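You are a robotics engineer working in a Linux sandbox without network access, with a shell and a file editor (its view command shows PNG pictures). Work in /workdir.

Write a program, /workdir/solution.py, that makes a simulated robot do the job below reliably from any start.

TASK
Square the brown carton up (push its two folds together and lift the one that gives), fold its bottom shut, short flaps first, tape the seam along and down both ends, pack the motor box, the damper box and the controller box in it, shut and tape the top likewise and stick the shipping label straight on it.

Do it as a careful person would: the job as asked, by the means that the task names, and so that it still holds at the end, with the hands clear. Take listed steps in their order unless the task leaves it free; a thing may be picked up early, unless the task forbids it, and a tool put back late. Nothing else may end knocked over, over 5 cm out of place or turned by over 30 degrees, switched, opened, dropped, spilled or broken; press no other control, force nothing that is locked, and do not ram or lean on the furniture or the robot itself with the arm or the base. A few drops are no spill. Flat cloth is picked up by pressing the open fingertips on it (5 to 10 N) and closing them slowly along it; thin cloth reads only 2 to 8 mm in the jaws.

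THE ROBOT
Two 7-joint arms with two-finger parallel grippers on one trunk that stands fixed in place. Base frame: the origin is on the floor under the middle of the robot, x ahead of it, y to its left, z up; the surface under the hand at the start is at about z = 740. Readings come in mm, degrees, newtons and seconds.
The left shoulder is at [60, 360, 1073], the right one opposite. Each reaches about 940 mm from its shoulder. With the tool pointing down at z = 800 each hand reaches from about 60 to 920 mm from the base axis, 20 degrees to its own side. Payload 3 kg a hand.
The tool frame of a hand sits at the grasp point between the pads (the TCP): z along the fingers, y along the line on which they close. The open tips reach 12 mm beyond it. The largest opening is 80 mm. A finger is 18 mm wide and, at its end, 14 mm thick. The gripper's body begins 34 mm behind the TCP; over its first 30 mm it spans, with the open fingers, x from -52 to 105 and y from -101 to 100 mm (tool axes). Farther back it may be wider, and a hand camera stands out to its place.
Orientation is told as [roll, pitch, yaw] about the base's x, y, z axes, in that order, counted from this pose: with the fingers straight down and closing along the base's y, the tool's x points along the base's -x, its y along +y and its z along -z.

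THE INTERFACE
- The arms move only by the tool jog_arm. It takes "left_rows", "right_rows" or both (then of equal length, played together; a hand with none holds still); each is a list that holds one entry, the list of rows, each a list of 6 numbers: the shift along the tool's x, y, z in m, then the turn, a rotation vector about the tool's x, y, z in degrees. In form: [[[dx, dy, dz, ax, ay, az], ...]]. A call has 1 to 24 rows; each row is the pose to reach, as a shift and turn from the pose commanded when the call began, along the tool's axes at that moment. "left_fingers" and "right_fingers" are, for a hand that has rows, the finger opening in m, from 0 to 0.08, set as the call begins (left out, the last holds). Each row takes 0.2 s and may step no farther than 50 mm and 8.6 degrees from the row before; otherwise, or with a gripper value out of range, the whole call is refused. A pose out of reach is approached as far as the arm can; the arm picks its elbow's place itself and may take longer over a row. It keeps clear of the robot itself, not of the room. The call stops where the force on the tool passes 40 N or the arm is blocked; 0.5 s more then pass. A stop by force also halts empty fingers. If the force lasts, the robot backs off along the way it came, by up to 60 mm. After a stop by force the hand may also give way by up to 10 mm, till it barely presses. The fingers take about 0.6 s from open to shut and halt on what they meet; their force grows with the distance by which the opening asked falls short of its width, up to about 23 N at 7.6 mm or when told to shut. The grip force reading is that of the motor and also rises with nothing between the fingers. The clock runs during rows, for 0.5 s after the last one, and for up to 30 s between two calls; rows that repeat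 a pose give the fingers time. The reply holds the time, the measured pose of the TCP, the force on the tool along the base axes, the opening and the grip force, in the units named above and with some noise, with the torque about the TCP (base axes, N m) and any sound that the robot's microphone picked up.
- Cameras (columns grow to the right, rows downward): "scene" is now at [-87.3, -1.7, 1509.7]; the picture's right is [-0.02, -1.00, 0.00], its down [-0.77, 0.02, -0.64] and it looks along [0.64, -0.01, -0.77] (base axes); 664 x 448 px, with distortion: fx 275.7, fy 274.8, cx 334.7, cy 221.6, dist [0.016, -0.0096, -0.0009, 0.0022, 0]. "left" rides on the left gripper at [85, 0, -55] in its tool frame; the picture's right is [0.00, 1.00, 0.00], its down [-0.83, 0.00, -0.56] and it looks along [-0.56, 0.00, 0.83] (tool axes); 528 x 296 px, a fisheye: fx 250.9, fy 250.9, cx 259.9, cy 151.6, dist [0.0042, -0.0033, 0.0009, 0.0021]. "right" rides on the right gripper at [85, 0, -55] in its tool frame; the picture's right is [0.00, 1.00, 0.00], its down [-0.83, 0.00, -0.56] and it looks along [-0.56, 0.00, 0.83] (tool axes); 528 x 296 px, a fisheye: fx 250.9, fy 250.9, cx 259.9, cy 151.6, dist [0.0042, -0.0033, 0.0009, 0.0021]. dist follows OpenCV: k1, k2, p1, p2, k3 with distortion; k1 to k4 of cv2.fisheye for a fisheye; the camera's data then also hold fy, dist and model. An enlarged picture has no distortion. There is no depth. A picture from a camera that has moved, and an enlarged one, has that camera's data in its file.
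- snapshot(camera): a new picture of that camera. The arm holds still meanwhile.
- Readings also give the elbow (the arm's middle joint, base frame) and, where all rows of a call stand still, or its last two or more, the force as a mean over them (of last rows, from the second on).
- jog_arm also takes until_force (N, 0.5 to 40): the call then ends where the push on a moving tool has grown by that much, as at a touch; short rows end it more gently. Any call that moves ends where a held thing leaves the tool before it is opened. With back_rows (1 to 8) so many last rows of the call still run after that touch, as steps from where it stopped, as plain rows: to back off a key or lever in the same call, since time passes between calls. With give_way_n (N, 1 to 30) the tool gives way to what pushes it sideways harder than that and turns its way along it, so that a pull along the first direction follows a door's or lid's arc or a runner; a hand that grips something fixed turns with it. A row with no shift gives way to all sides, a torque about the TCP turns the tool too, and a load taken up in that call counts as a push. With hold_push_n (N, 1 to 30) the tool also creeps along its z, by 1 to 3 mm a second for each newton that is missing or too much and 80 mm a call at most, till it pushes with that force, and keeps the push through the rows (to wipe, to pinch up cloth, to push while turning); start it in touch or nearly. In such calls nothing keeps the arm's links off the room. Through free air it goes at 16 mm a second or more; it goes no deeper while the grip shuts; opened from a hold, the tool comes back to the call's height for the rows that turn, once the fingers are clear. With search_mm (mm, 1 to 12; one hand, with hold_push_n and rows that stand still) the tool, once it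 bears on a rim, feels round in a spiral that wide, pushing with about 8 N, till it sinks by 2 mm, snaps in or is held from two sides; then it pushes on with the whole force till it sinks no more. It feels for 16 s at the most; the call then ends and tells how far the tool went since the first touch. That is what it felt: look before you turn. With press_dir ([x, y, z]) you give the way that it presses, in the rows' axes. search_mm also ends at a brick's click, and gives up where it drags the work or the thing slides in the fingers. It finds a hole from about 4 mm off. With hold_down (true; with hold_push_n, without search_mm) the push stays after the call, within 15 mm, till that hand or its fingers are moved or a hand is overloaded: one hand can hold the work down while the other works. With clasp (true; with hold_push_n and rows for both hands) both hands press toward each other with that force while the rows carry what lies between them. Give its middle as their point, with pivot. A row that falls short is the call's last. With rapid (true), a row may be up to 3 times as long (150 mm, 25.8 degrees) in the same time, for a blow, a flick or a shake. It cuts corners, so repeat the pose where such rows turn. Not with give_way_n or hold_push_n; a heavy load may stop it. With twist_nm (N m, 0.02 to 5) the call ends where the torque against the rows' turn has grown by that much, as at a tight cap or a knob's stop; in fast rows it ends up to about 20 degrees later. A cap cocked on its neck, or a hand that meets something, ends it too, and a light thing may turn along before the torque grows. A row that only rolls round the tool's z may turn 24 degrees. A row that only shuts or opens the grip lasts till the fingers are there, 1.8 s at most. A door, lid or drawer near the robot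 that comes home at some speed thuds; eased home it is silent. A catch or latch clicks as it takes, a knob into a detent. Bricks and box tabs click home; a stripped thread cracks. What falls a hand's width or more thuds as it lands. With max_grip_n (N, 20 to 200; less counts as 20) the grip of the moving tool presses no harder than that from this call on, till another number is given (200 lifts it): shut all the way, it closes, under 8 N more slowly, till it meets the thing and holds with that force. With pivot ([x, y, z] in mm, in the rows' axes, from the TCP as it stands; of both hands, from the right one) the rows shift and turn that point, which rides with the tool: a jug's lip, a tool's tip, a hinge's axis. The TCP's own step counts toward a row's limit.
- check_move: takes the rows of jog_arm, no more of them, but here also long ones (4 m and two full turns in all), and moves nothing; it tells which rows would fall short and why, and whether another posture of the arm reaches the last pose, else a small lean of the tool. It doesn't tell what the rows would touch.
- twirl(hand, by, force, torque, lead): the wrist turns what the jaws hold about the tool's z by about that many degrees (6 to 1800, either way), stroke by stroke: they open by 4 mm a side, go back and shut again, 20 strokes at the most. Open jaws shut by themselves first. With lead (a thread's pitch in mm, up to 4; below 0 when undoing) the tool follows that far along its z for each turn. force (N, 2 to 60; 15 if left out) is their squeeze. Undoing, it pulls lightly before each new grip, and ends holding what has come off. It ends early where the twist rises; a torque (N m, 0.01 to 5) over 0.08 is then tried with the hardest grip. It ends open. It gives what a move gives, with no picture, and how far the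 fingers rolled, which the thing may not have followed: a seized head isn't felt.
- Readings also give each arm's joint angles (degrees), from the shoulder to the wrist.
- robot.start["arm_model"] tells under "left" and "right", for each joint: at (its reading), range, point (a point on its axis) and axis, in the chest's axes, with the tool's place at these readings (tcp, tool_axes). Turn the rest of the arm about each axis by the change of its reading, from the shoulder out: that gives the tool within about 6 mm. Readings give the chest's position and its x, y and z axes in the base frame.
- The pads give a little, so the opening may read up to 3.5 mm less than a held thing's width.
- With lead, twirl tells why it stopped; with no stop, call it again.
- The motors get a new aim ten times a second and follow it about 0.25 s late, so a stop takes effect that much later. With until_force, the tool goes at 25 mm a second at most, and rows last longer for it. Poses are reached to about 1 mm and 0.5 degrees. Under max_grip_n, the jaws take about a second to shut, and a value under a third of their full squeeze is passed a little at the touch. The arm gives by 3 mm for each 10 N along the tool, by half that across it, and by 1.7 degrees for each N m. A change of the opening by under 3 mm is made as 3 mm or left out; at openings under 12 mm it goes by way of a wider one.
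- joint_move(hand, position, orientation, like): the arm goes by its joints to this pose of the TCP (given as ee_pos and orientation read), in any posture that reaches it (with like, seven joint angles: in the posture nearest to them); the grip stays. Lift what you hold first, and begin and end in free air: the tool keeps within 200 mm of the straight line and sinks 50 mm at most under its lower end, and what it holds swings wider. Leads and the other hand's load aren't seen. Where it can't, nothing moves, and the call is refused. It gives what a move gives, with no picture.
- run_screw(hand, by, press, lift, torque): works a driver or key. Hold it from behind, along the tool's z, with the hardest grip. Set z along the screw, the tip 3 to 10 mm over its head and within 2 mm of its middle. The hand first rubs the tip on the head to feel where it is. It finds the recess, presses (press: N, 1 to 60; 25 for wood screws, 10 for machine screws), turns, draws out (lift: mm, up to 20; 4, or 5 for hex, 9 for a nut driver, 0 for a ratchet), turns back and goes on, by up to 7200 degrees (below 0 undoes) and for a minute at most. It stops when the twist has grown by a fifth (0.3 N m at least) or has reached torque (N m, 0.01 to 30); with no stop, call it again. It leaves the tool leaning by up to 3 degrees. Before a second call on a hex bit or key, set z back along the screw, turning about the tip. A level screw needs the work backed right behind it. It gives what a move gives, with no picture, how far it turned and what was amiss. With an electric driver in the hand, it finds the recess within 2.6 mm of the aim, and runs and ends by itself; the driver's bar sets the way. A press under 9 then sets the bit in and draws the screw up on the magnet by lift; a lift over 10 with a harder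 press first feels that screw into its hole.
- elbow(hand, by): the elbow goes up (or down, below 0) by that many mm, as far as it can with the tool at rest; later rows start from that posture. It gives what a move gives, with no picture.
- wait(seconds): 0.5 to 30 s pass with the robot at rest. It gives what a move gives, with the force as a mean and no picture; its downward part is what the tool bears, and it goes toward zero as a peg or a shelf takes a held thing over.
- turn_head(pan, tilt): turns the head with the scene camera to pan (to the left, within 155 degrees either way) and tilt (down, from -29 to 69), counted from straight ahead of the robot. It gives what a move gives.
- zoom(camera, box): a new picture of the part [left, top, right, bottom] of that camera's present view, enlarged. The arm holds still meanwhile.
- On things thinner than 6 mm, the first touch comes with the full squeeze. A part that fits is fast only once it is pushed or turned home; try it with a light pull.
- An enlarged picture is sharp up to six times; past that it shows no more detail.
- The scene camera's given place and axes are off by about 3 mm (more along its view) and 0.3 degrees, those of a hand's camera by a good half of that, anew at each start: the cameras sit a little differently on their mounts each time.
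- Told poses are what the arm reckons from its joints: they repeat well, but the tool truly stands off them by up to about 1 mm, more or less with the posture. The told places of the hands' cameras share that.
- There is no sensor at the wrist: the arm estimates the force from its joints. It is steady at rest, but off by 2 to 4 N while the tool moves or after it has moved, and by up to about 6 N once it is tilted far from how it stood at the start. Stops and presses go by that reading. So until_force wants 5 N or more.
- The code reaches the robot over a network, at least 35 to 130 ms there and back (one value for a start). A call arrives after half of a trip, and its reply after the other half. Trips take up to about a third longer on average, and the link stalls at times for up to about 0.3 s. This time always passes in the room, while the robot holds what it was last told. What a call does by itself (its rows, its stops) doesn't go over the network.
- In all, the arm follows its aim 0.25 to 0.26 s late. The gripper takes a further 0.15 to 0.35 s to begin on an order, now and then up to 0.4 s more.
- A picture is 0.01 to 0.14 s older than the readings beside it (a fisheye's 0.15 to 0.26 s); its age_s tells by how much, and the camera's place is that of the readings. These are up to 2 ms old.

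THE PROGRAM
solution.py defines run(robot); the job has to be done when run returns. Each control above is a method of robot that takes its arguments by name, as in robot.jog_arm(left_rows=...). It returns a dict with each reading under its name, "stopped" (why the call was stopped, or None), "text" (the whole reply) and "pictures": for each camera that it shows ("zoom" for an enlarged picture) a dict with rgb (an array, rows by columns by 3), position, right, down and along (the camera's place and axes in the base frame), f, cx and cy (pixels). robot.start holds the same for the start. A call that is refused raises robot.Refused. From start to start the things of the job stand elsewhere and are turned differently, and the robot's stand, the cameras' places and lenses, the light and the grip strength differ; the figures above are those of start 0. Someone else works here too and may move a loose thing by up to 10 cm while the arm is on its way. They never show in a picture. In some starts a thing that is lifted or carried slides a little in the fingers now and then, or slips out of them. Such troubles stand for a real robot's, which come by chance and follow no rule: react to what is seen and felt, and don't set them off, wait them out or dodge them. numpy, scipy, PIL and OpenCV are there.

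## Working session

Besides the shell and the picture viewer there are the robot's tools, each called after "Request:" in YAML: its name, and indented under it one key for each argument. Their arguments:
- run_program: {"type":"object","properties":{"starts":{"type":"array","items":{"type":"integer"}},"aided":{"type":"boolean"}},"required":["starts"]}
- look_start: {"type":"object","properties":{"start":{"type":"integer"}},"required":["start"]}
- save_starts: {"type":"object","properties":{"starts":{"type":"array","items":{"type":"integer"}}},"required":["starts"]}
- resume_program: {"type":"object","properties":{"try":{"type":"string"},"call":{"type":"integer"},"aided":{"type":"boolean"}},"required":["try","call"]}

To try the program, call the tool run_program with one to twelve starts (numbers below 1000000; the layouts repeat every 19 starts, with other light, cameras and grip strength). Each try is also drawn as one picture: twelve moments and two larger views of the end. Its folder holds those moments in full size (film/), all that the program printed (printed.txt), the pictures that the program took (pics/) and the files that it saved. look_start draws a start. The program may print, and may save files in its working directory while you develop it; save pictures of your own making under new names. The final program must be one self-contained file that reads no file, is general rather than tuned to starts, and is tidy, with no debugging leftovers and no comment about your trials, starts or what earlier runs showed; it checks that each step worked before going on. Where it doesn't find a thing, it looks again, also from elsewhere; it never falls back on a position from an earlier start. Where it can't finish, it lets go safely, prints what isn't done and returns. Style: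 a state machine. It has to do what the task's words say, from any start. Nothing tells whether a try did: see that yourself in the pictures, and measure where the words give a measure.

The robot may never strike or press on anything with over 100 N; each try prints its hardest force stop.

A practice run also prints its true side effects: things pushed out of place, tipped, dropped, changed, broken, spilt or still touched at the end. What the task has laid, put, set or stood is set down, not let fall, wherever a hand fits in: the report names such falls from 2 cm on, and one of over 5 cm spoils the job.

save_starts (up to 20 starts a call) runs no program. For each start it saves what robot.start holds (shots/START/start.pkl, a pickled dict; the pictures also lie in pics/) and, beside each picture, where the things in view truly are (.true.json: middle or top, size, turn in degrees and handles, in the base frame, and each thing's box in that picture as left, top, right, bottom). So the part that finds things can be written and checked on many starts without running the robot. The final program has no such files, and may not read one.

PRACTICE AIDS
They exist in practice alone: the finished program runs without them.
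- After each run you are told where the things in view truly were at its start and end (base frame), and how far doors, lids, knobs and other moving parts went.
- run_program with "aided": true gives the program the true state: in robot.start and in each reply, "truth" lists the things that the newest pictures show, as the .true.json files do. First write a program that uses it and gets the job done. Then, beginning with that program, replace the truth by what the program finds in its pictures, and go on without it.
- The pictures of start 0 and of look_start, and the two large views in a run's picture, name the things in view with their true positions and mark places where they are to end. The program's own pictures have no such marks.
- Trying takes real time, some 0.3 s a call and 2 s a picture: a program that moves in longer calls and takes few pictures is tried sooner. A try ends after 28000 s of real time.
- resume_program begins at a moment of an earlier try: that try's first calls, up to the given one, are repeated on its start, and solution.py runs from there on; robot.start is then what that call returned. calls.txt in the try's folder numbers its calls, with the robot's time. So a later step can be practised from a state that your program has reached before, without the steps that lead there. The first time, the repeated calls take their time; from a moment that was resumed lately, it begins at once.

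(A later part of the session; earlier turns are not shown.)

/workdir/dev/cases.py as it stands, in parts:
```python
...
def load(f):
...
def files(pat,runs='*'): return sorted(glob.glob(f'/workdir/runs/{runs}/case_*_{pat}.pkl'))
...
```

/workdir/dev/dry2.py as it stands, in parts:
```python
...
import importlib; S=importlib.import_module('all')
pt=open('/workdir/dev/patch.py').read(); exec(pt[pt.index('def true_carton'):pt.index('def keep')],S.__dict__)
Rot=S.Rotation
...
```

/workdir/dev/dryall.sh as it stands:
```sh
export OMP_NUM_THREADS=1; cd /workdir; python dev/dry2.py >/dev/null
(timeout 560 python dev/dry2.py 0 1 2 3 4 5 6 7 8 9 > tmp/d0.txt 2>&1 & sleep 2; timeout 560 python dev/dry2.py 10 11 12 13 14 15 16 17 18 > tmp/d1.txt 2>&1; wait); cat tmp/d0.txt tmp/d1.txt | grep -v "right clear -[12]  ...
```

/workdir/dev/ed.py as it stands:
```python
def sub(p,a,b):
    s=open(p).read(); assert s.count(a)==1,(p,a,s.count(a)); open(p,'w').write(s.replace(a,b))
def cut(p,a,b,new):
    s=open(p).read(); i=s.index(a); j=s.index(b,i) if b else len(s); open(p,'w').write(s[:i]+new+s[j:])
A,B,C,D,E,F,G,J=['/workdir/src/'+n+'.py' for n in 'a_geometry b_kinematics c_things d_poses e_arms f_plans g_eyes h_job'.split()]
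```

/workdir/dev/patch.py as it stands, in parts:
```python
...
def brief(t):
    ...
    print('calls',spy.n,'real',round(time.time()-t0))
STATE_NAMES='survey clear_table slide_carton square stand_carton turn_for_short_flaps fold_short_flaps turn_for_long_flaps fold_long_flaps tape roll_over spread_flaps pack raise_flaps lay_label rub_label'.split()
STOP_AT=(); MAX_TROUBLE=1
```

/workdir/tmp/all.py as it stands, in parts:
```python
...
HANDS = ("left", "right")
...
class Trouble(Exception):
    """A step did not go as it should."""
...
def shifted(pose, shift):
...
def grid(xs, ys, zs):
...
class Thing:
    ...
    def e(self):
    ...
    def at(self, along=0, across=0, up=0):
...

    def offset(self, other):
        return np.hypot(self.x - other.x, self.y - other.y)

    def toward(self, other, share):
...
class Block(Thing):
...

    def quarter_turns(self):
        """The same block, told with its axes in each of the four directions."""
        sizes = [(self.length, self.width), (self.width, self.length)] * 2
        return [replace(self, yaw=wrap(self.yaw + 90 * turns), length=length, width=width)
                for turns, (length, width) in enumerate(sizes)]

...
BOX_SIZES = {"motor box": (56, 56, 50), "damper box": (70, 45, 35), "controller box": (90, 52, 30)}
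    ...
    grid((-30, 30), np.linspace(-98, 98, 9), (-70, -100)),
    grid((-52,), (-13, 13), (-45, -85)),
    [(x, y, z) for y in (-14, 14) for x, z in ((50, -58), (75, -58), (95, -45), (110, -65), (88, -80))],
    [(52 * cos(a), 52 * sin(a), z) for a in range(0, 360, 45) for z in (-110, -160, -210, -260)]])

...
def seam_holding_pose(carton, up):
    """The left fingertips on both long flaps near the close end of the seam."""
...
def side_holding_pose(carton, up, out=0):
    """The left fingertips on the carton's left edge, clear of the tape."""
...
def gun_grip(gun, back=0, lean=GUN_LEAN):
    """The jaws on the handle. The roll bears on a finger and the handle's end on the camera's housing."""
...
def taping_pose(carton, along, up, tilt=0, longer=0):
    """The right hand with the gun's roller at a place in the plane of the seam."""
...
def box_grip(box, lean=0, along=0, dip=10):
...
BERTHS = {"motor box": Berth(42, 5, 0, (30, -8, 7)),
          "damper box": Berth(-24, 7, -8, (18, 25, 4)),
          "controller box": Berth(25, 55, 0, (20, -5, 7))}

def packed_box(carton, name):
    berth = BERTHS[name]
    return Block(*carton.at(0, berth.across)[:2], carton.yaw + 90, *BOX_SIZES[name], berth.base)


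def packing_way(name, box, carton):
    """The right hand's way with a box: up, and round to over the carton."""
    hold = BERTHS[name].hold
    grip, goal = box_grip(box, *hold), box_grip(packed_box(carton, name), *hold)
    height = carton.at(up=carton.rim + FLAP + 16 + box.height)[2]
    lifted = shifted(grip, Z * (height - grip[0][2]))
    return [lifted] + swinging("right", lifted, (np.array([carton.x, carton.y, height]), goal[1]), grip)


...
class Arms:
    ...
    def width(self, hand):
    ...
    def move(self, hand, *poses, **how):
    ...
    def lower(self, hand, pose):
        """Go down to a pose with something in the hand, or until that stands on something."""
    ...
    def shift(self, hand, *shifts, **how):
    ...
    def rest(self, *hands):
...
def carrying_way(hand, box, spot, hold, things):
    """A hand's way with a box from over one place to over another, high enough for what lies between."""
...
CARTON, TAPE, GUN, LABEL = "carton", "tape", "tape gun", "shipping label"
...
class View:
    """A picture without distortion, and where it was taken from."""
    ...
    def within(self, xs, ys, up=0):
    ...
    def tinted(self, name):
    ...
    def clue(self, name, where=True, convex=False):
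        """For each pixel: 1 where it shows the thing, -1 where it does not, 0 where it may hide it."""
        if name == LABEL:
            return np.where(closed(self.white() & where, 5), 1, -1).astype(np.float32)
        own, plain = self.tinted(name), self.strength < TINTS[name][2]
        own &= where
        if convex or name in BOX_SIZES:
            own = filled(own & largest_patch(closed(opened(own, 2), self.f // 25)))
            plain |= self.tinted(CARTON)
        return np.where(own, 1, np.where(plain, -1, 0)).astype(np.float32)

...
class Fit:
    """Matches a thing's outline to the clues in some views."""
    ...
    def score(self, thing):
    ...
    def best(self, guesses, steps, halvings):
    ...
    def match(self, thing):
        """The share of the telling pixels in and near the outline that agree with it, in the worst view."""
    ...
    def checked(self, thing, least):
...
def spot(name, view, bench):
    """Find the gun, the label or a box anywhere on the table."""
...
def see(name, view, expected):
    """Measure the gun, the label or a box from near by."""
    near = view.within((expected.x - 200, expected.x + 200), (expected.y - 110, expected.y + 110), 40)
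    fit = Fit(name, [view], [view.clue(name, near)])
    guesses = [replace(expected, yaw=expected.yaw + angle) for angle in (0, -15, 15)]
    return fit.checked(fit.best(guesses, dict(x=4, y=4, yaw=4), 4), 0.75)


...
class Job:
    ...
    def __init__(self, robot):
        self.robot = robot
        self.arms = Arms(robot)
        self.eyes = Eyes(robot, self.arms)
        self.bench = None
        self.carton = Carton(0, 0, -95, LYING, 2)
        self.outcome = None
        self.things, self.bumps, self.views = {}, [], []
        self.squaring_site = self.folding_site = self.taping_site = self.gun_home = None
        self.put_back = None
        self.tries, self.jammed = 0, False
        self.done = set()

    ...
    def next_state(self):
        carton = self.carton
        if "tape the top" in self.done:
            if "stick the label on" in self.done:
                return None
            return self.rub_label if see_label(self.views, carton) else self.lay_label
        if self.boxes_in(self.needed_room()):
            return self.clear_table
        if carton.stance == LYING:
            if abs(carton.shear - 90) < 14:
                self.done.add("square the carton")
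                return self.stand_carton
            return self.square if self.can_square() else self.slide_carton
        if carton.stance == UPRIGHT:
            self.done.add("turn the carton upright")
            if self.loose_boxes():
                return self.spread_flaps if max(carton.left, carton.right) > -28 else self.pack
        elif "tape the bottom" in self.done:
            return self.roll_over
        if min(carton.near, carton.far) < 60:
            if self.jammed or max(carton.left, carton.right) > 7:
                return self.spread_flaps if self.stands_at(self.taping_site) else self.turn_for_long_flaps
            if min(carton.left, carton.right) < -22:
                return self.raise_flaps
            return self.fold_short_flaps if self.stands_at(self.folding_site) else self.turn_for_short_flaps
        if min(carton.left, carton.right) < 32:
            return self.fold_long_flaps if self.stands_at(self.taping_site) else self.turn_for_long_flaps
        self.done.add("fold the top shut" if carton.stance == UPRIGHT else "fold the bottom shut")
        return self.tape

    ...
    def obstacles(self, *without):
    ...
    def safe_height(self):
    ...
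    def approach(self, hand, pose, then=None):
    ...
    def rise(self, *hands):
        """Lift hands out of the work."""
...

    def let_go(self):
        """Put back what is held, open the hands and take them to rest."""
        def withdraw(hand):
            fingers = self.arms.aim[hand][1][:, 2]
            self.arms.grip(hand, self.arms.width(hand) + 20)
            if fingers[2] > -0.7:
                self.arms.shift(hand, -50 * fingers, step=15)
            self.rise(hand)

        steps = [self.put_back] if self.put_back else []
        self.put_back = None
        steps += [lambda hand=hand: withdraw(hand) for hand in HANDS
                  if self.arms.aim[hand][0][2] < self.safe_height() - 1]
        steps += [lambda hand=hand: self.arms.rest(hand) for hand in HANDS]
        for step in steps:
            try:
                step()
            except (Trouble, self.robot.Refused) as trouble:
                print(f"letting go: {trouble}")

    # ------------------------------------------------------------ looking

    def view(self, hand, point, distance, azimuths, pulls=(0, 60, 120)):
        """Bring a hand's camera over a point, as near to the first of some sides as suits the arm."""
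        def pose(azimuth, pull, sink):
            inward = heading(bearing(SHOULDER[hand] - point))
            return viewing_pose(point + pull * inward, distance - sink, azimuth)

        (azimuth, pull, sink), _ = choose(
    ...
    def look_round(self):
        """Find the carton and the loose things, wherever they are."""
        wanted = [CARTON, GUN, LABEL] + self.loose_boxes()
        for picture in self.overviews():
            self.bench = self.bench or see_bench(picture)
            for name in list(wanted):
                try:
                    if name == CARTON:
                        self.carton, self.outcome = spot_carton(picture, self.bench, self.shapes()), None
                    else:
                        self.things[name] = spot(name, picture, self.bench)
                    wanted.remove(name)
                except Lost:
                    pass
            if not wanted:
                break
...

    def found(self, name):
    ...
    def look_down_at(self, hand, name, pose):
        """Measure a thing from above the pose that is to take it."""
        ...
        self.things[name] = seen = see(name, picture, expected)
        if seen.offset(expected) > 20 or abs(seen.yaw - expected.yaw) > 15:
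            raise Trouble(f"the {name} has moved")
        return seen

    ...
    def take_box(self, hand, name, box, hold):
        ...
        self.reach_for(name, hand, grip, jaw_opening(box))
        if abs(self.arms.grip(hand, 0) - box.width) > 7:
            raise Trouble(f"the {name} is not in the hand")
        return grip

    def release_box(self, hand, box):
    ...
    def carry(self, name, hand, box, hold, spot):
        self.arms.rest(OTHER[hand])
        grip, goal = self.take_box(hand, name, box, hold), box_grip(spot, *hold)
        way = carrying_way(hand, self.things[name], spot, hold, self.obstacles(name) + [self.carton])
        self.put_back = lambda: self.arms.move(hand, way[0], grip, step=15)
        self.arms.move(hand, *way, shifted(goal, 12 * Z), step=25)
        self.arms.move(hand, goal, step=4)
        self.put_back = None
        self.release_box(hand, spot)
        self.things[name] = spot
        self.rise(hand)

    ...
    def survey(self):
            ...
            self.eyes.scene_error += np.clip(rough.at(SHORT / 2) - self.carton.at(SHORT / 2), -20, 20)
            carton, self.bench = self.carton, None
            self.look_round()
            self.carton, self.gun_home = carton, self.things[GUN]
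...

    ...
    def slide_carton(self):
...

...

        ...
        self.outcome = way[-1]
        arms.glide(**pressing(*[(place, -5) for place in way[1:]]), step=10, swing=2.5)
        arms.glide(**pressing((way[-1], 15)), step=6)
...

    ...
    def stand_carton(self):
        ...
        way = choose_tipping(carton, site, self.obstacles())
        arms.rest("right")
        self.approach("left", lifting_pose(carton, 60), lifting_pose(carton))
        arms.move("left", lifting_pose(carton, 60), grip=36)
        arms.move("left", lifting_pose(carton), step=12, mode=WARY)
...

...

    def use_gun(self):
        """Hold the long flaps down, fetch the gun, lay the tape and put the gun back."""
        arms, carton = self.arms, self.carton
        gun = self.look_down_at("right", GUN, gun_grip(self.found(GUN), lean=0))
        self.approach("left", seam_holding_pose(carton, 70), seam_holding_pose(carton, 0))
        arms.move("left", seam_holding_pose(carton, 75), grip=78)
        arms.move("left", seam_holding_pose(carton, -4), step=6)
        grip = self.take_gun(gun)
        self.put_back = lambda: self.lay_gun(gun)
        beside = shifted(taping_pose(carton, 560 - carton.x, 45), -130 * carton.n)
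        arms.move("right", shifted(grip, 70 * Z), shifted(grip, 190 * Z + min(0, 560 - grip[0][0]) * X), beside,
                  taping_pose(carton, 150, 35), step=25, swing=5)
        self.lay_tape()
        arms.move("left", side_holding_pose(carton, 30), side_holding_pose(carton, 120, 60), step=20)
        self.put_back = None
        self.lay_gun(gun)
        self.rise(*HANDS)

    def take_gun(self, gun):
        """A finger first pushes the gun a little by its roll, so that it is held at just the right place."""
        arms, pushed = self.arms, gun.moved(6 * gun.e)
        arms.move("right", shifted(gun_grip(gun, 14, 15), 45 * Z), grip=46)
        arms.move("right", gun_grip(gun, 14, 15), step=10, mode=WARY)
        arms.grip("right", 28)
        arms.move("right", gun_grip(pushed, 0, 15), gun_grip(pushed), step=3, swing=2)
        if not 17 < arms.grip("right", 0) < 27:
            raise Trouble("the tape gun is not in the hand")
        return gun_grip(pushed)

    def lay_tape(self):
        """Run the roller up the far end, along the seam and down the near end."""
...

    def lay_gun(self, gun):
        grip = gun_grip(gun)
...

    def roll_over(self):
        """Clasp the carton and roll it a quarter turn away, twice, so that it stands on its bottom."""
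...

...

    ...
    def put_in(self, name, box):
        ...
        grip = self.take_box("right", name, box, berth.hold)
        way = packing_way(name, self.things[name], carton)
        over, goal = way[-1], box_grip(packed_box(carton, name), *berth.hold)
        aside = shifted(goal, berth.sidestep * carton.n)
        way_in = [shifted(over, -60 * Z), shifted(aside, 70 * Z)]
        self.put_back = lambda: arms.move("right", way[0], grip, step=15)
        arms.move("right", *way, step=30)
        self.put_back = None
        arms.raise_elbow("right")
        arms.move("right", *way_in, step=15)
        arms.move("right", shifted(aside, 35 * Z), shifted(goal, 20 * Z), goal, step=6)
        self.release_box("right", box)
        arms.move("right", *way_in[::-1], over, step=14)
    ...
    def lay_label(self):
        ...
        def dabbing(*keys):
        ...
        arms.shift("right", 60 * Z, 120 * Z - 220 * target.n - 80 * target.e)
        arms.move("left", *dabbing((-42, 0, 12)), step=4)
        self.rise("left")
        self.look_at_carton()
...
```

View /workdir/tmp/m.png

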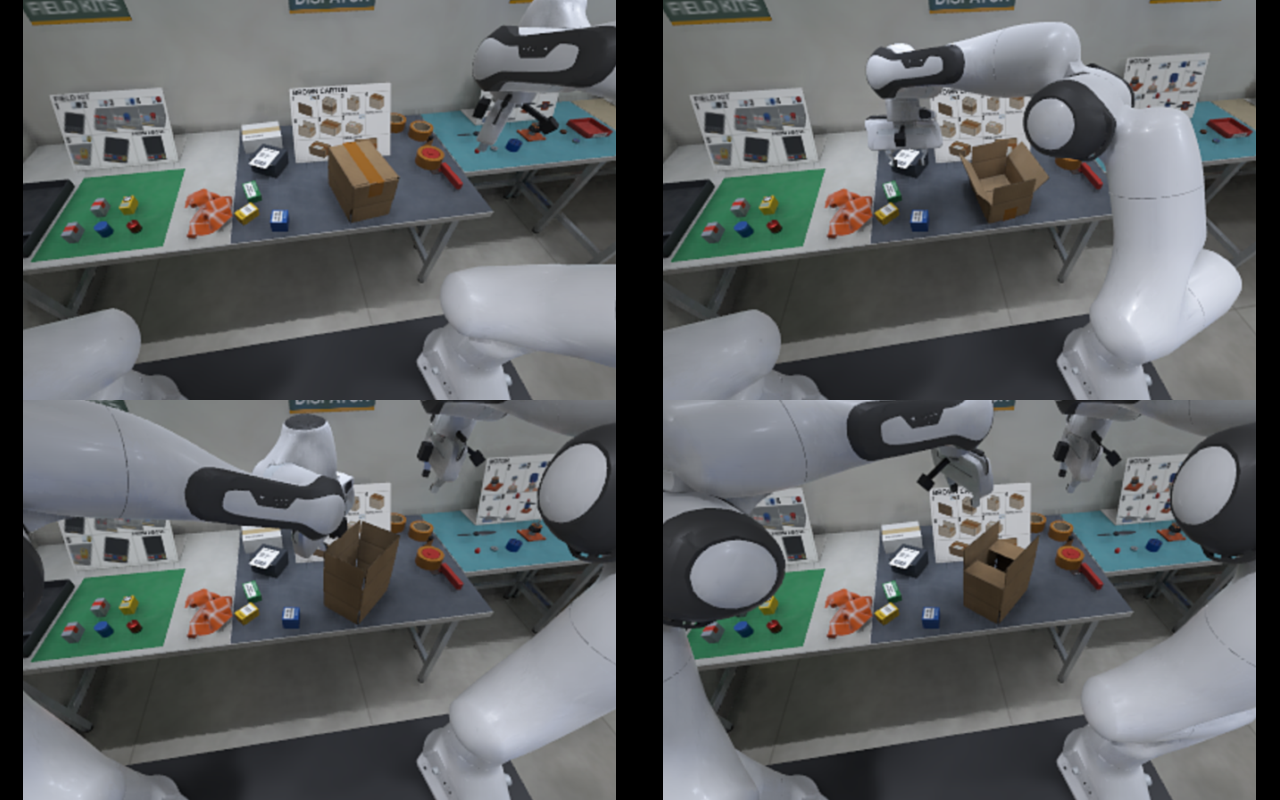

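```bash
cd /workdir && pkill -f dry2; cat > tmp/e1.py <<'E'
import sys; sys.path.insert(0,'dev')
from ed import *
sub(C,'''    def offset(self, other):
''','''    def guises(self):
        return [self]

    def offset(self, other):
''')
sub(C,'''    def quarter_turns(self):
''','''    def guises(self):
        """The block as it is and, unless that looks much the same, fallen over about its longer side."""
        shorter = "width" if self.width <= self.length else "length"
        fallen = replace(self, height=getattr(self, shorter), **{shorter: self.height})
        return [self, fallen] if abs(fallen.height - self.height) > 8 else [self]

    def quarter_turns(self):
''')
sub(C,'''    grid((-52,), (-13, 13), (-45, -85)),
''','''    grid((-52,), (-13, 13), (-45, -85)),
    grid((0,), (-90, 90), (-130, -155)),
''')
sub(D,'''def packed_box(carton, name):
    berth = BERTHS[name]
    return Block(*carton.at(0, berth.across)[:2], carton.yaw + 90, *BOX_SIZES[name], berth.base)
''','''def packed_box(name, box, carton):
    x, y, _ = carton.at(0, BERTHS[name].across)
    return replace(box, x=x, y=y, yaw=carton.yaw + 90, base=BERTHS[name].base)
''')
sub(D,'box_grip(packed_box(carton, name), *hold)','box_grip(packed_box(name, box, carton), *hold)')
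sub(G,'plain |= self.tinted(CARTON)\n','plain |= self.tinted(CARTON) & ~self.tinted(TAPE)\n')
sub(G,'guesses = [replace(expected, yaw=expected.yaw + angle) for angle in (0, -15, 15)]\n    return fit.checked(fit.best(guesses, dict(x=4, y=4, yaw=4), 4), 0.75)',
'''fits = [fit.best([replace(guise, yaw=guise.yaw + angle) for angle in (0, -15, 15)], dict(x=4, y=4, yaw=4), 4)
            for guise in expected.guises()]
    return fit.checked(max(fits, key=fit.score), 0.75)''')
sub(J,'''        self.squaring_site = self.folding_site = self.taping_site = self.gun_home = None
        self.put_back = None
        self.tries, self.jammed = 0, False
''','''        self.squaring_site = self.folding_site = self.taping_site = self.gun_home = None
        self.ways_back = {}
        self.tries, self.jammed, self.gun_away = 0, False, False
''')
sub(J,'''                    self.put_back = None
                self.let_go()''','''                    self.ways_back = {}
                self.let_go()''')
sub(J,'''        carton = self.carton
        if "tape the top" in self.done:
''','''        carton = self.carton
        if self.gun_away:
            return self.return_gun
        if "tape the top" in self.done:
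''')
cut(J,'    def let_go(self):','    # ------------------------------------------------------------ looking','''    def put_back(self, hand):
        if hand in self.ways_back:
            self.ways_back[hand]()
            del self.ways_back[hand]

    def withdraw(self, hand):
        point, axes = self.arms.aim[hand]
        if point[2] < self.safe_height() - 1:
            self.arms.grip(hand, self.arms.width(hand) + 20)
            if axes[2, 2] > -0.7:
                self.arms.shift(hand, -50 * axes[:, 2], step=15)
            self.rise(hand)

    def let_go(self):
        """Put back what is held, open the hands and take them to rest. A hindered hand tries again after the other."""
        for last_try, hand in product((False, True), ("right", "left")):
            for step in (self.put_back, self.withdraw, self.arms.rest):
                try:
                    step(hand)
                except (Trouble, self.robot.Refused) as trouble:
                    print(f"letting go: {trouble}")
                    if last_try or isinstance(trouble, Slip):
                        self.ways_back.pop(hand, None)
                    if not last_try:
                        break

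''')
sub(J,'''        """Find the carton and the loose things, wherever they are."""
''','''        """Find the carton and the loose things, wherever they are. What has stayed put is known better already."""
''')
sub(J,'''                        self.things[name] = spot(name, picture, self.bench)
''','''                        seen = spot(name, picture, self.bench)
                        if name not in self.things or seen.offset(self.things[name]) > 15:
                            self.things[name] = seen
''')
sub(J,'''        if seen.offset(expected) > 20 or abs(seen.yaw - expected.yaw) > 15:
''','''        if abs(seen.yaw - expected.yaw) > 15 or seen.offset(expected) > 20:
''')
sub(J,'''        if abs(self.arms.grip(hand, 0) - box.width) > 7:
''','''        if not -11 < self.arms.grip(hand, 0) - box.width < 7:
''')
sub(J,'''        self.put_back = lambda: self.arms.move(hand, way[0], grip, step=15)
        self.arms.move(hand, *way, shifted(goal, 12 * Z), step=25)
        self.arms.move(hand, goal, step=4)
        self.put_back = None
        self.release_box(hand, spot)
        self.things[name] = spot
''','''        self.ways_back[hand] = lambda: self.arms.move(hand, way[0], grip, step=15)
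        self.arms.move(hand, *way, shifted(goal, 20 * Z), step=25)
        self.ways_back = {}
        self.arms.lower(hand, goal)
        self.release_box(hand, spot)
        self.things[name] = replace(self.things[name], x=spot.x, y=spot.y, yaw=spot.yaw)
''')
sub(J,'carton, self.bench = self.carton, None\n','carton, self.bench, self.things = self.carton, None, {}\n')
sub(J,'way[1:]]), step=10, swing=2.5)','way[1:]]), step=7, swing=2)')
cut(J,'    def use_gun(self):','    def take_gun','''    def use_gun(self):
        """Hold the long flaps down, fetch the gun, lay the tape and put the gun back."""
        arms, carton = self.arms, self.carton
        self.gun_home = self.look_down_at("right", GUN, gun_grip(self.found(GUN), lean=0))
        self.approach("left", seam_holding_pose(carton, 70), seam_holding_pose(carton, 0))
        arms.move("left", seam_holding_pose(carton, 75), grip=78)
        arms.move("left", seam_holding_pose(carton, -4), step=6)
        grip = self.take_gun(self.gun_home)
        beside = shifted(taping_pose(carton, 560 - carton.x, 45), -130 * carton.n)
        arms.move("right", shifted(grip, 70 * Z), shifted(grip, 190 * Z + min(0, 560 - grip[0][0]) * X), beside,
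                  taping_pose(carton, 150, 35), step=25, swing=5)
        self.lay_tape()
        arms.move("left", side_holding_pose(carton, 30), side_holding_pose(carton, 120, 60), step=20)
        self.put_back("right")
        self.rise(*HANDS)

    def return_gun(self):
        """Bring the gun back to its place after it has slipped from the hand."""
        self.arms.rest("left")
        gun = self.look_down_at("right", GUN, gun_grip(self.found(GUN), lean=0))
        if gun.offset(self.gun_home) > 20 or abs(gun.yaw - self.gun_home.yaw) > 12:
            self.take_gun(gun)
            self.put_back("right")
        self.gun_away = False
        self.rise("right")

''')
sub(J,'''            raise Trouble("the tape gun is not in the hand")
''','''            raise Trouble("the tape gun is not in the hand")
        self.gun_away, self.ways_back["right"] = True, self.lay_gun
''')
cut(J,'    def lay_gun(self, gun):','    def roll_over','''    def lay_gun(self):
        grip = gun_grip(self.gun_home)
        self.arms.shift("right", 60 * Z, step=20)
        self.arms.move("right", shifted(grip, 220 * Z), shifted(grip, 30 * Z), step=30, swing=5)
        self.arms.lower("right", shifted(grip, Z / 2))
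        self.arms.grip("right", 50)
        self.arms.shift("right", -50 * grip[1][:, 2], step=20)
        self.things[GUN], self.gun_away = self.gun_home, False

''')
sub(J,'''        way = packing_way(name, self.things[name], carton)
        over, goal = way[-1], box_grip(packed_box(carton, name), *berth.hold)
''','''        box = self.things[name]
        way, goal = packing_way(name, box, carton), box_grip(packed_box(name, box, carton), *berth.hold)
        over = way[-1]
''')
sub(J,'''        self.put_back = lambda: arms.move("right", way[0], grip, step=15)
        arms.move("right", *way, step=30)
        self.put_back = None
''','''        self.ways_back["right"] = lambda: arms.move("right", way[0], grip, step=15)
        arms.move("right", *way, step=30)
        self.ways_back = {}
''')
sub(J,'''        arms.move("right", shifted(aside, 35 * Z), shifted(goal, 20 * Z), goal, step=6)
''','''        arms.move("right", shifted(aside, 35 * Z), shifted(goal, 20 * Z), shifted(goal, 12 * Z), step=6)
        arms.lower("right", goal)
''')
sub(J,'''        arms.move("left", *dabbing((-42, 0, 12)), step=4)
''','''        arms.rest("right")
        arms.move("left", *dabbing((-42, 0, 12)), step=4)
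''')
sub('/workdir/dev/patch.py',"tape roll_over","tape return_gun roll_over")
E
python tmp/e1.py && cat > tmp/q4.py <<'E'
import sys; sys.path.insert(0,'dev'); import cases,numpy as np
S=cases.S
fs=[f for k in('see_dam','see_con') for f in cases.files(k,'08[2-6]*')]
print(len(fs)); gaps=[]
for f in fs:
    c=cases.load(f); p=c['pics'][0]; v=S.View(p,p['table_tint']); name,e=c['args']; t=c['true']
    near=v.within((e.x-200,e.x+200),(e.y-110,e.y+110),40); fit=S.Fit(name,[v],[v.clue(name,near)])
    r=[fit.best([S.replace(g,yaw=g.yaw+a) for a in(0,-15,15)],dict(x=4,y=4,yaw=4),4) for g in e.guises()]
    s=[fit.score(x) for x in r]; b=r[int(np.argmax(s))]; gaps.append(s[1]/max(s[0],1))
    if gaps[-1]>0.93 or b.offset(t)>5: print(f[5:],S.brief(b),S.brief(t)[:20],round(gaps[-1],3),round(fit.match(b),2))
print(np.percentile(gaps,(5,50,90))*100)
E
OMP_NUM_THREADS=1 python tmp/q4.py
```

```text
109
dir/runs/086_start65/case_259_see_dam.pkl B(550.0 -60.2 -75.2 70 35 45 0) B(549.0 -60.0 -75.0  1.283 0.99
dir/runs/086_start65/case_275_see_dam.pkl B(548.3 -60.9 -73.5 70 35 45 0) B(547.0 -61.0 -74.0  1.282 0.99
dir/runs/086_start68/case_245_see_dam.pkl B(609.3 141.8 145.0 45 70 35 0) B(607.0 142.0 55.0 7 0.945 0.98
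dir/runs/082_start55/case_350_see_con.pkl B(670.2 -506.1 44.8 90 52 30 0) B(669.0 -500.0 45.0  0.656 1.0
[62.1 78.4 80.8]
```

```bash
cd /workdir && cat > tmp/e2.py <<'E'
import sys; sys.path.insert(0,'dev')
from ed import *
sub(J,'''        grip, goal = self.take_box(hand, name, box, hold), box_grip(spot, *hold)
        way = carrying_way(hand, self.things[name], spot, hold, self.obstacles(name) + [self.carton])
''','''        grip = self.take_box(hand, name, box, hold)
        spot = self.things[name].toward(spot, 1)
        way = carrying_way(hand, self.things[name], spot, hold, self.obstacles(name) + [self.carton])
        goal = box_grip(spot, *hold)
''')
sub(J,'''        self.things[name] = replace(self.things[name], x=spot.x, y=spot.y, yaw=spot.yaw)
''','''        self.things[name] = spot
''')
sub(J,'if abs(seen.yaw - expected.yaw) > 15 or seen.offset(expected) > 20:','if seen.offset(expected) > 20 or abs(seen.yaw - expected.yaw) > 15:')
E
python tmp/e2.py; bash dev/dryall.sh; ls -la tmp/d.txt; cat tmp/d.txt | uniq | grep -v "slide C\| carry \|slow" | cut -c1-150
```

```text
-rw-r--r-- 1 agent agent 5792 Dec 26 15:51 tmp/d.txt
== 0
== 1
== 2
== 3
    stand_carton:1668 left clear -1 bench
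== 4
    tape:1748 use_gun:1776 right margin 7 row 8/8 [16, 59, -3, 36, 71, 108, 78] sw -2
    lay_label:1947 gap ((19, 'AB', 'H1H2'), 2)
    lay_label:1948 gap ((19, 'AB', 'H1H2'), 0)
== 5
== 6
    nudge controller box [-60.  -0.   0.]
== 7
    tape:1748 lay_tape:1840 right margin 7 row 13/13 [-23, -21, 4, 167, 55, 104, -40] sw -2
    tape:1748 lay_tape:1840 right clear 5 bench
    tape:1748 lay_tape:1841 right margin 6 row 1/4 [-26, -17, 6, 168, 55, 103, -48] sw -2
    tape:1748 lay_tape:1842 right margin 7 row 3/13 [-18, -12, 0, 167, 54, 97, -47] sw 0
    tape:1748 lay_tape:1842 right clear 1 bench
    roll_over:1863 right clear 4 tape gun
    pack:1892 approach:1343 right JM margin (6.923202480506067, [62, 56, 2, 37, -10, 103, -28], 2) [ 420.1  269.5 1019. ]
== 8
    stand_carton:1672 left margin 6 row 3/3 [45, 63, -3, 36, 1, 66, 8] sw -3
    stand_carton:1673 left margin 7 row 1/3 [45, 63, -3, 36, 1, 66, 8] sw -3
    tape:1748 use_gun:1776 right margin 8 row 12/12 [-11, 59, 9, 38, 62, 102, 79] sw 8
    lay_label:1948 gap ((14, 'AB', 'H1H2'), 0)
    lay_label:1949 gap ((14, 'AB', 'H1H2'), 0)
== 9
    nudge controller box [ 0. 30.  0.]
== 10
    lay_label:1947 gap ((18, 'AB', 'H1H2'), 2)
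    lay_label:1948 gap ((18, 'AB', 'H1H2'), 0)
== 11
== 12
== 13
    nudge controller box [ -51. -141.    0.]
== 14
    stand_carton:1672 left margin 7 row 3/3 [43, 63, 3, 36, -5, 66, 10] sw 2
    stand_carton:1673 left margin 7 row 1/3 [43, 63, 3, 37, -5, 65, 10] sw 2
== 15
    nudge controller box [-30.  -1.   0.]
== 16
== 17
== 18
    nudge controller box [-22.  20.   0.]
    nudge controller box [-22.  20.   0.]
    nudge controller box [-22.  20.   0.]
    square:1636 left margin 3 row 5/5 [7, -50, 0, 171, 11, 56, -74] sw 0
    roll_over:1867 left clear 3 shipping label
```

```bash
cd /workdir && python dev/build.py blind dev/x_hold.py && wc -l solution.py
```

```text
2110 solution.py
```

Request:
run_program:
  starts: [77,79,80,82,83,84,85,86,88,89,90,94]
  aided: true

```text
start 77: the program ran to its end; ended at 1047 s after 518 calls; force stops 0; side effects: none; picture: runs/095_start77/film.png
truly, at the start (base frame, mm): brown carton middle [431.0, -106.0, 742.0], turned -86.0 degrees; motor box middle [466.0, 61.0, 765.0], turned -87.0 degrees; brown carton inside top [387.0, -109.0, 818.0], turned -86.0 degrees; damper box middle [433.0, 173.0, 757.0], turned -52.0 degrees; controller box middle [552.0, 187.0, 755.0], turned 121.0 degrees; shipping label middle [674.0, 153.0, 815.0], turned -73.0 degrees; label feeder middle [699.0, 161.0, 777.0], turned -73.0 degrees; brown carton back top flap middle [529.0, -250.0, 751.0], turned to 0.0 degrees (shut 90.0, open 0.0); brown carton front top flap middle [520.0, -101.0, 742.0], turned to 0.0 degrees (shut 90.0, open 0.0); brown carton back wall middle [440.0, -256.0, 751.0], turned to 178.0 degrees (shut 90.0, open 0.0); landing cloth middle [495.0, 389.0, 760.0], its own corners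 [[521.0, 489.0, 741.0], [556.0, 409.0, 756.0], [526.0, 338.0, 782.0], [378.0, 425.0, 741.0]], 23% lying open; brown carton left top flap middle [514.0, -66.0, 748.0], turned to 0.0 degrees (shut 90.0, open 0.0); brown carton left wall middle [429.0, -71.0, 748.0], turned to 2.0 degrees (shut 90.0, open 0.0); carton leaflet middle [793.0, -153.0, 873.0], turned -96.0 degrees; brown carton back bottom flap middle [352.0, -261.0, 751.0], turned to 0.0 degrees (shut 90.0, open 0.0); brown carton front bottom flap middle [343.0, -112.0, 742.0], turned to 0.0 degrees (shut 90.0, open 0.0)
truly, at the end (base frame, mm): brown carton middle [548.0, -203.0, 792.0], turned -145.0 degrees; brown carton inside top [504.0, -140.0, 748.0], turned -145.0 degrees; controller box middle [488.0, -122.0, 808.0], turned 125.0 degrees; shipping label middle [476.0, -117.0, 845.0], turned 125.0 degrees; spare motor middle [445.0, 630.0, 763.0], turned -90.0 degrees; lens filter tin middle [445.0, 725.0, 761.0], turned -90.0 degrees; red tape gun middle [592.0, -463.0, 769.0], turned 4.0 degrees; wind meter middle [550.0, 678.0, 760.0], turned -90.0 degrees; spare battery middle [445.0, 820.0, 762.0], turned -90.0 degrees; brown carton right top flap middle [440.0, -183.0, 837.0], turned to 93.4 degrees (shut 90.0, open 0.0); spare battery middle [550.0, 773.0, 762.0], turned -90.0 degrees; landing cloth middle [495.0, 389.0, 760.0], its own corners [[521.0, 489.0, 741.0], [556.0, 409.0, 756.0], [526.0, 338.0, 782.0], [378.0, 425.0, 741.0]], 23% lying open; brown carton front top flap middle [526.0, -171.0, 843.0], turned to 90.3 degrees (shut 90.0, open 0.0); brown carton right wall middle [410.0, -206.0, 792.0], turned to 87.5 degrees (shut 90.0, open 0.0)
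truly, parts that move: brown carton back top flap turns from 90 (shut) to 0 (open) degrees: 0 at the start, -80 to 90.4 on the way, 90.4 at the end; brown carton front top flap turns from 90 (shut) to 0 (open) degrees: 0 at the start, -80.3 to 90.4 on the way, 90.3 at the end; brown carton back wall turns from 90 (shut) to 0 (open) degrees: 178 at the start, 45 to 178 on the way, 92.5 at the end; brown carton left top flap turns from 90 (shut) to 0 (open) degrees: 0 at the start, 0 to 158.7 on the way, 93 at the end; brown carton left wall turns from 90 (shut) to 0 (open) degrees: 2 at the start, 2 to 135 on the way, 87.5 at the end; brown carton back bottom flap turns from 90 (shut) to 0 (open) degrees: 0 at the start, -2.2 to 90.4 on the way, 90 at the end; brown carton front bottom flap turns from 90 (shut) to 0 (open) degrees: 0 at the start, 0 to 90.4 on the way, 90 at the end; brown carton left bottom flap turns from 90 (shut) to 0 (open) degrees: 0 at the start, 0 to 155.6 on the way, 89.7 at the end
   reach 257 pack:1892 put_in:1911 right hand out of reach, approached as far as the arm can: row 1
   reach 282 pack:1892 put_in:1911 right hand out of reach, approached as far as the arm can: row 1
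pack: stopped in row 7 (right hand): the held thing left the tool; the commanded pose is now the measured one
   reach 324 pack:1892 put_in:1911 right hand out of reach, approached as far as the arm can: row 1
All done.
calls 518 real 1199

start 79: the program ran to its end; ended at 996 s after 521 calls; force stops 0; side effects: none; picture: runs/095_start79/film.png
truly, at the start (base frame, mm): brown carton middle [587.0, -268.0, 742.0], turned -88.0 degrees; motor box middle [621.0, 96.0, 765.0], turned 26.0 degrees; brown carton inside top [543.0, -269.0, 818.0], turned -88.0 degrees; damper box middle [525.0, 32.0, 757.0], turned 79.0 degrees; controller box middle [577.0, -67.0, 755.0], turned 75.0 degrees; shipping label middle [754.0, 33.0, 815.0], turned -80.0 degrees; label feeder middle [780.0, 38.0, 777.0], turned -80.0 degrees; brown carton back bottom flap middle [503.0, -420.0, 751.0], turned to 0.0 degrees (shut 90.0, open 0.0); landing cloth middle [595.0, 239.0, 760.0], its own corners [[621.0, 339.0, 741.0], [656.0, 260.0, 756.0], [626.0, 188.0, 782.0], [478.0, 276.0, 741.0]], 23% lying open; brown carton front bottom flap middle [499.0, -270.0, 742.0], turned to 0.0 degrees (shut 90.0, open 0.0); brown carton left bottom flap middle [502.0, -235.0, 748.0], turned to 0.0 degrees (shut 90.0, open 0.0); brown carton back wall middle [592.0, -418.0, 751.0], turned to 178.0 degrees (shut 90.0, open 0.0); brown carton left wall middle [586.0, -233.0, 748.0], turned to 2.0 degrees (shut 90.0, open 0.0); brown carton left top flap middle [671.0, -230.0, 748.0], turned to 0.0 degrees (shut 90.0, open 0.0); brown carton back top flap middle [680.0, -415.0, 751.0], turned to 0.0 degrees (shut 90.0, open 0.0); brown carton front top flap middle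 [676.0, -265.0, 742.0], turned to 0.0 degrees (shut 90.0, open 0.0)
truly, at the end (base frame, mm): brown carton middle [615.0, -330.0, 792.0], turned -155.0 degrees; motor box middle [559.0, -220.0, 768.0], turned -155.0 degrees; brown carton inside top [582.0, -260.0, 748.0], turned -155.0 degrees; shipping label middle [560.0, -233.0, 845.0], turned 115.0 degrees; brown carton right top flap middle [512.0, -291.0, 838.0], turned to 92.2 degrees (shut 90.0, open 0.0); brown carton right wall middle [478.0, -308.0, 792.0], turned to 87.5 degrees (shut 90.0, open 0.0); brown carton front top flap middle [599.0, -295.0, 843.0], turned to 90.3 degrees (shut 90.0, open 0.0); lens filter tin middle [545.0, 575.0, 761.0], turned -90.0 degrees; spare battery middle [545.0, 670.0, 762.0], turned -90.0 degrees; brown carton back top flap middle [560.0, -228.0, 843.0], turned to 90.3 degrees (shut 90.0, open 0.0); spare motor middle [545.0, 480.0, 763.0], turned -90.0 degrees; brown carton right bottom flap middle [512.0, -291.0, 745.0], turned to 89.7 degrees (shut 90.0, open 0.0); spare battery middle [650.0, 623.0, 762.0], turned -90.0 degrees; brown carton left top flap middle [647.0, -231.0, 837.0], turned to 93.1 degrees (shut 90.0, open 0.0)
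truly, parts that move: brown carton back bottom flap turns from 90 (shut) to 0 (open) degrees: 0 at the start, -2.1 to 90.4 on the way, 90 at the end; brown carton front bottom flap turns from 90 (shut) to 0 (open) degrees: 0 at the start, 0 to 90.4 on the way, 90 at the end; brown carton left bottom flap turns from 90 (shut) to 0 (open) degrees: 0 at the start, 0 to 156.5 on the way, 89.7 at the end; brown carton back wall turns from 90 (shut) to 0 (open) degrees: 178 at the start, 45 to 178 on the way, 92.5 at the end; brown carton left wall turns from 90 (shut) to 0 (open) degrees: 2 at the start, 2 to 135 on the way, 87.5 at the end; brown carton left top flap turns from 90 (shut) to 0 (open) degrees: 0 at the start, 0 to 158.7 on the way, 93.1 at the end; brown carton back top flap turns from 90 (shut) to 0 (open) degrees: 0 at the start, -78.9 to 90.4 on the way, 90.3 at the end; brown carton front top flap turns from 90 (shut) to 0 (open) degrees: 0 at the start, -80.2 to 90.4 on the way, 90.3 at the end
   reach 242 pack:1892 put_in:1911 right hand out of reach, approached as far as the arm can: row 1
pack: the damper box is not in the hand
   reach 302 pack:1892 put_in:1911 right hand out of reach, approached as far as the arm can: row 1
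   reach 328 pack:1892 put_in:1911 right hand out of reach, approached as far as the arm can: row 1
All done.
calls 521 real 1116

start 80: the program ran to its end; ended at 1053 s after 544 calls; force stops 0; side effects: none; picture: runs/095_start80/film.png
truly, at the start (base frame, mm): brown carton middle [579.0, -89.0, 742.0], turned -70.0 degrees; motor box middle [551.0, 87.0, 765.0], turned -105.0 degrees; brown carton inside top [537.0, -105.0, 818.0], turned -70.0 degrees; damper box middle [463.0, 248.0, 757.0], turned -79.0 degrees; controller box middle [570.0, 234.0, 755.0], turned -155.0 degrees; shipping label middle [751.0, 125.0, 815.0], turned -87.0 degrees; brown carton back bottom flap middle [546.0, -261.0, 751.0], turned to 0.0 degrees (shut 90.0, open 0.0); brown carton back wall middle [630.0, -230.0, 751.0], turned to 178.0 degrees (shut 90.0, open 0.0); red tape gun middle [649.0, -423.0, 769.0], turned 12.0 degrees; brown carton back top flap middle [714.0, -200.0, 751.0], turned to 0.0 degrees (shut 90.0, open 0.0); landing cloth middle [545.0, 389.0, 760.0], its own corners [[571.0, 489.0, 741.0], [606.0, 410.0, 756.0], [576.0, 338.0, 782.0], [428.0, 426.0, 741.0]], 23% lying open; brown carton front bottom flap middle [495.0, -120.0, 742.0], turned to 0.0 degrees (shut 90.0, open 0.0); brown carton left bottom flap middle [487.0, -85.0, 748.0], turned to 0.0 degrees (shut 90.0, open 0.0); brown carton left wall middle [567.0, -56.0, 748.0], turned to 2.0 degrees (shut 90.0, open 0.0); brown carton front top flap middle [663.0, -59.0, 742.0], turned to 0.0 degrees (shut 90.0, open 0.0); brown carton left top flap middle [647.0, -27.0, 748.0], turned to 0.0 degrees (shut 90.0, open 0.0)
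truly, at the end (base frame, mm): brown carton middle [572.0, -167.0, 792.0], turned -150.0 degrees; motor box middle [512.0, -64.0, 768.0], turned -151.0 degrees; brown carton inside top [534.0, -100.0, 748.0], turned -150.0 degrees; controller box middle [519.0, -80.0, 808.0], turned -61.0 degrees; shipping label middle [514.0, -73.0, 845.0], turned 119.0 degrees; spare motor middle [495.0, 630.0, 763.0], turned -90.0 degrees; lens filter tin middle [495.0, 725.0, 761.0], turned -90.0 degrees; wind meter middle [600.0, 678.0, 760.0], turned -90.0 degrees; spare battery middle [495.0, 820.0, 762.0], turned -90.0 degrees; red tape gun middle [653.0, -430.0, 769.0], turned 12.0 degrees; landing cloth middle [545.0, 389.0, 760.0], its own corners [[571.0, 489.0, 741.0], [606.0, 410.0, 756.0], [576.0, 338.0, 782.0], [428.0, 426.0, 741.0]], 23% lying open; spare battery middle [600.0, 773.0, 762.0], turned -90.0 degrees
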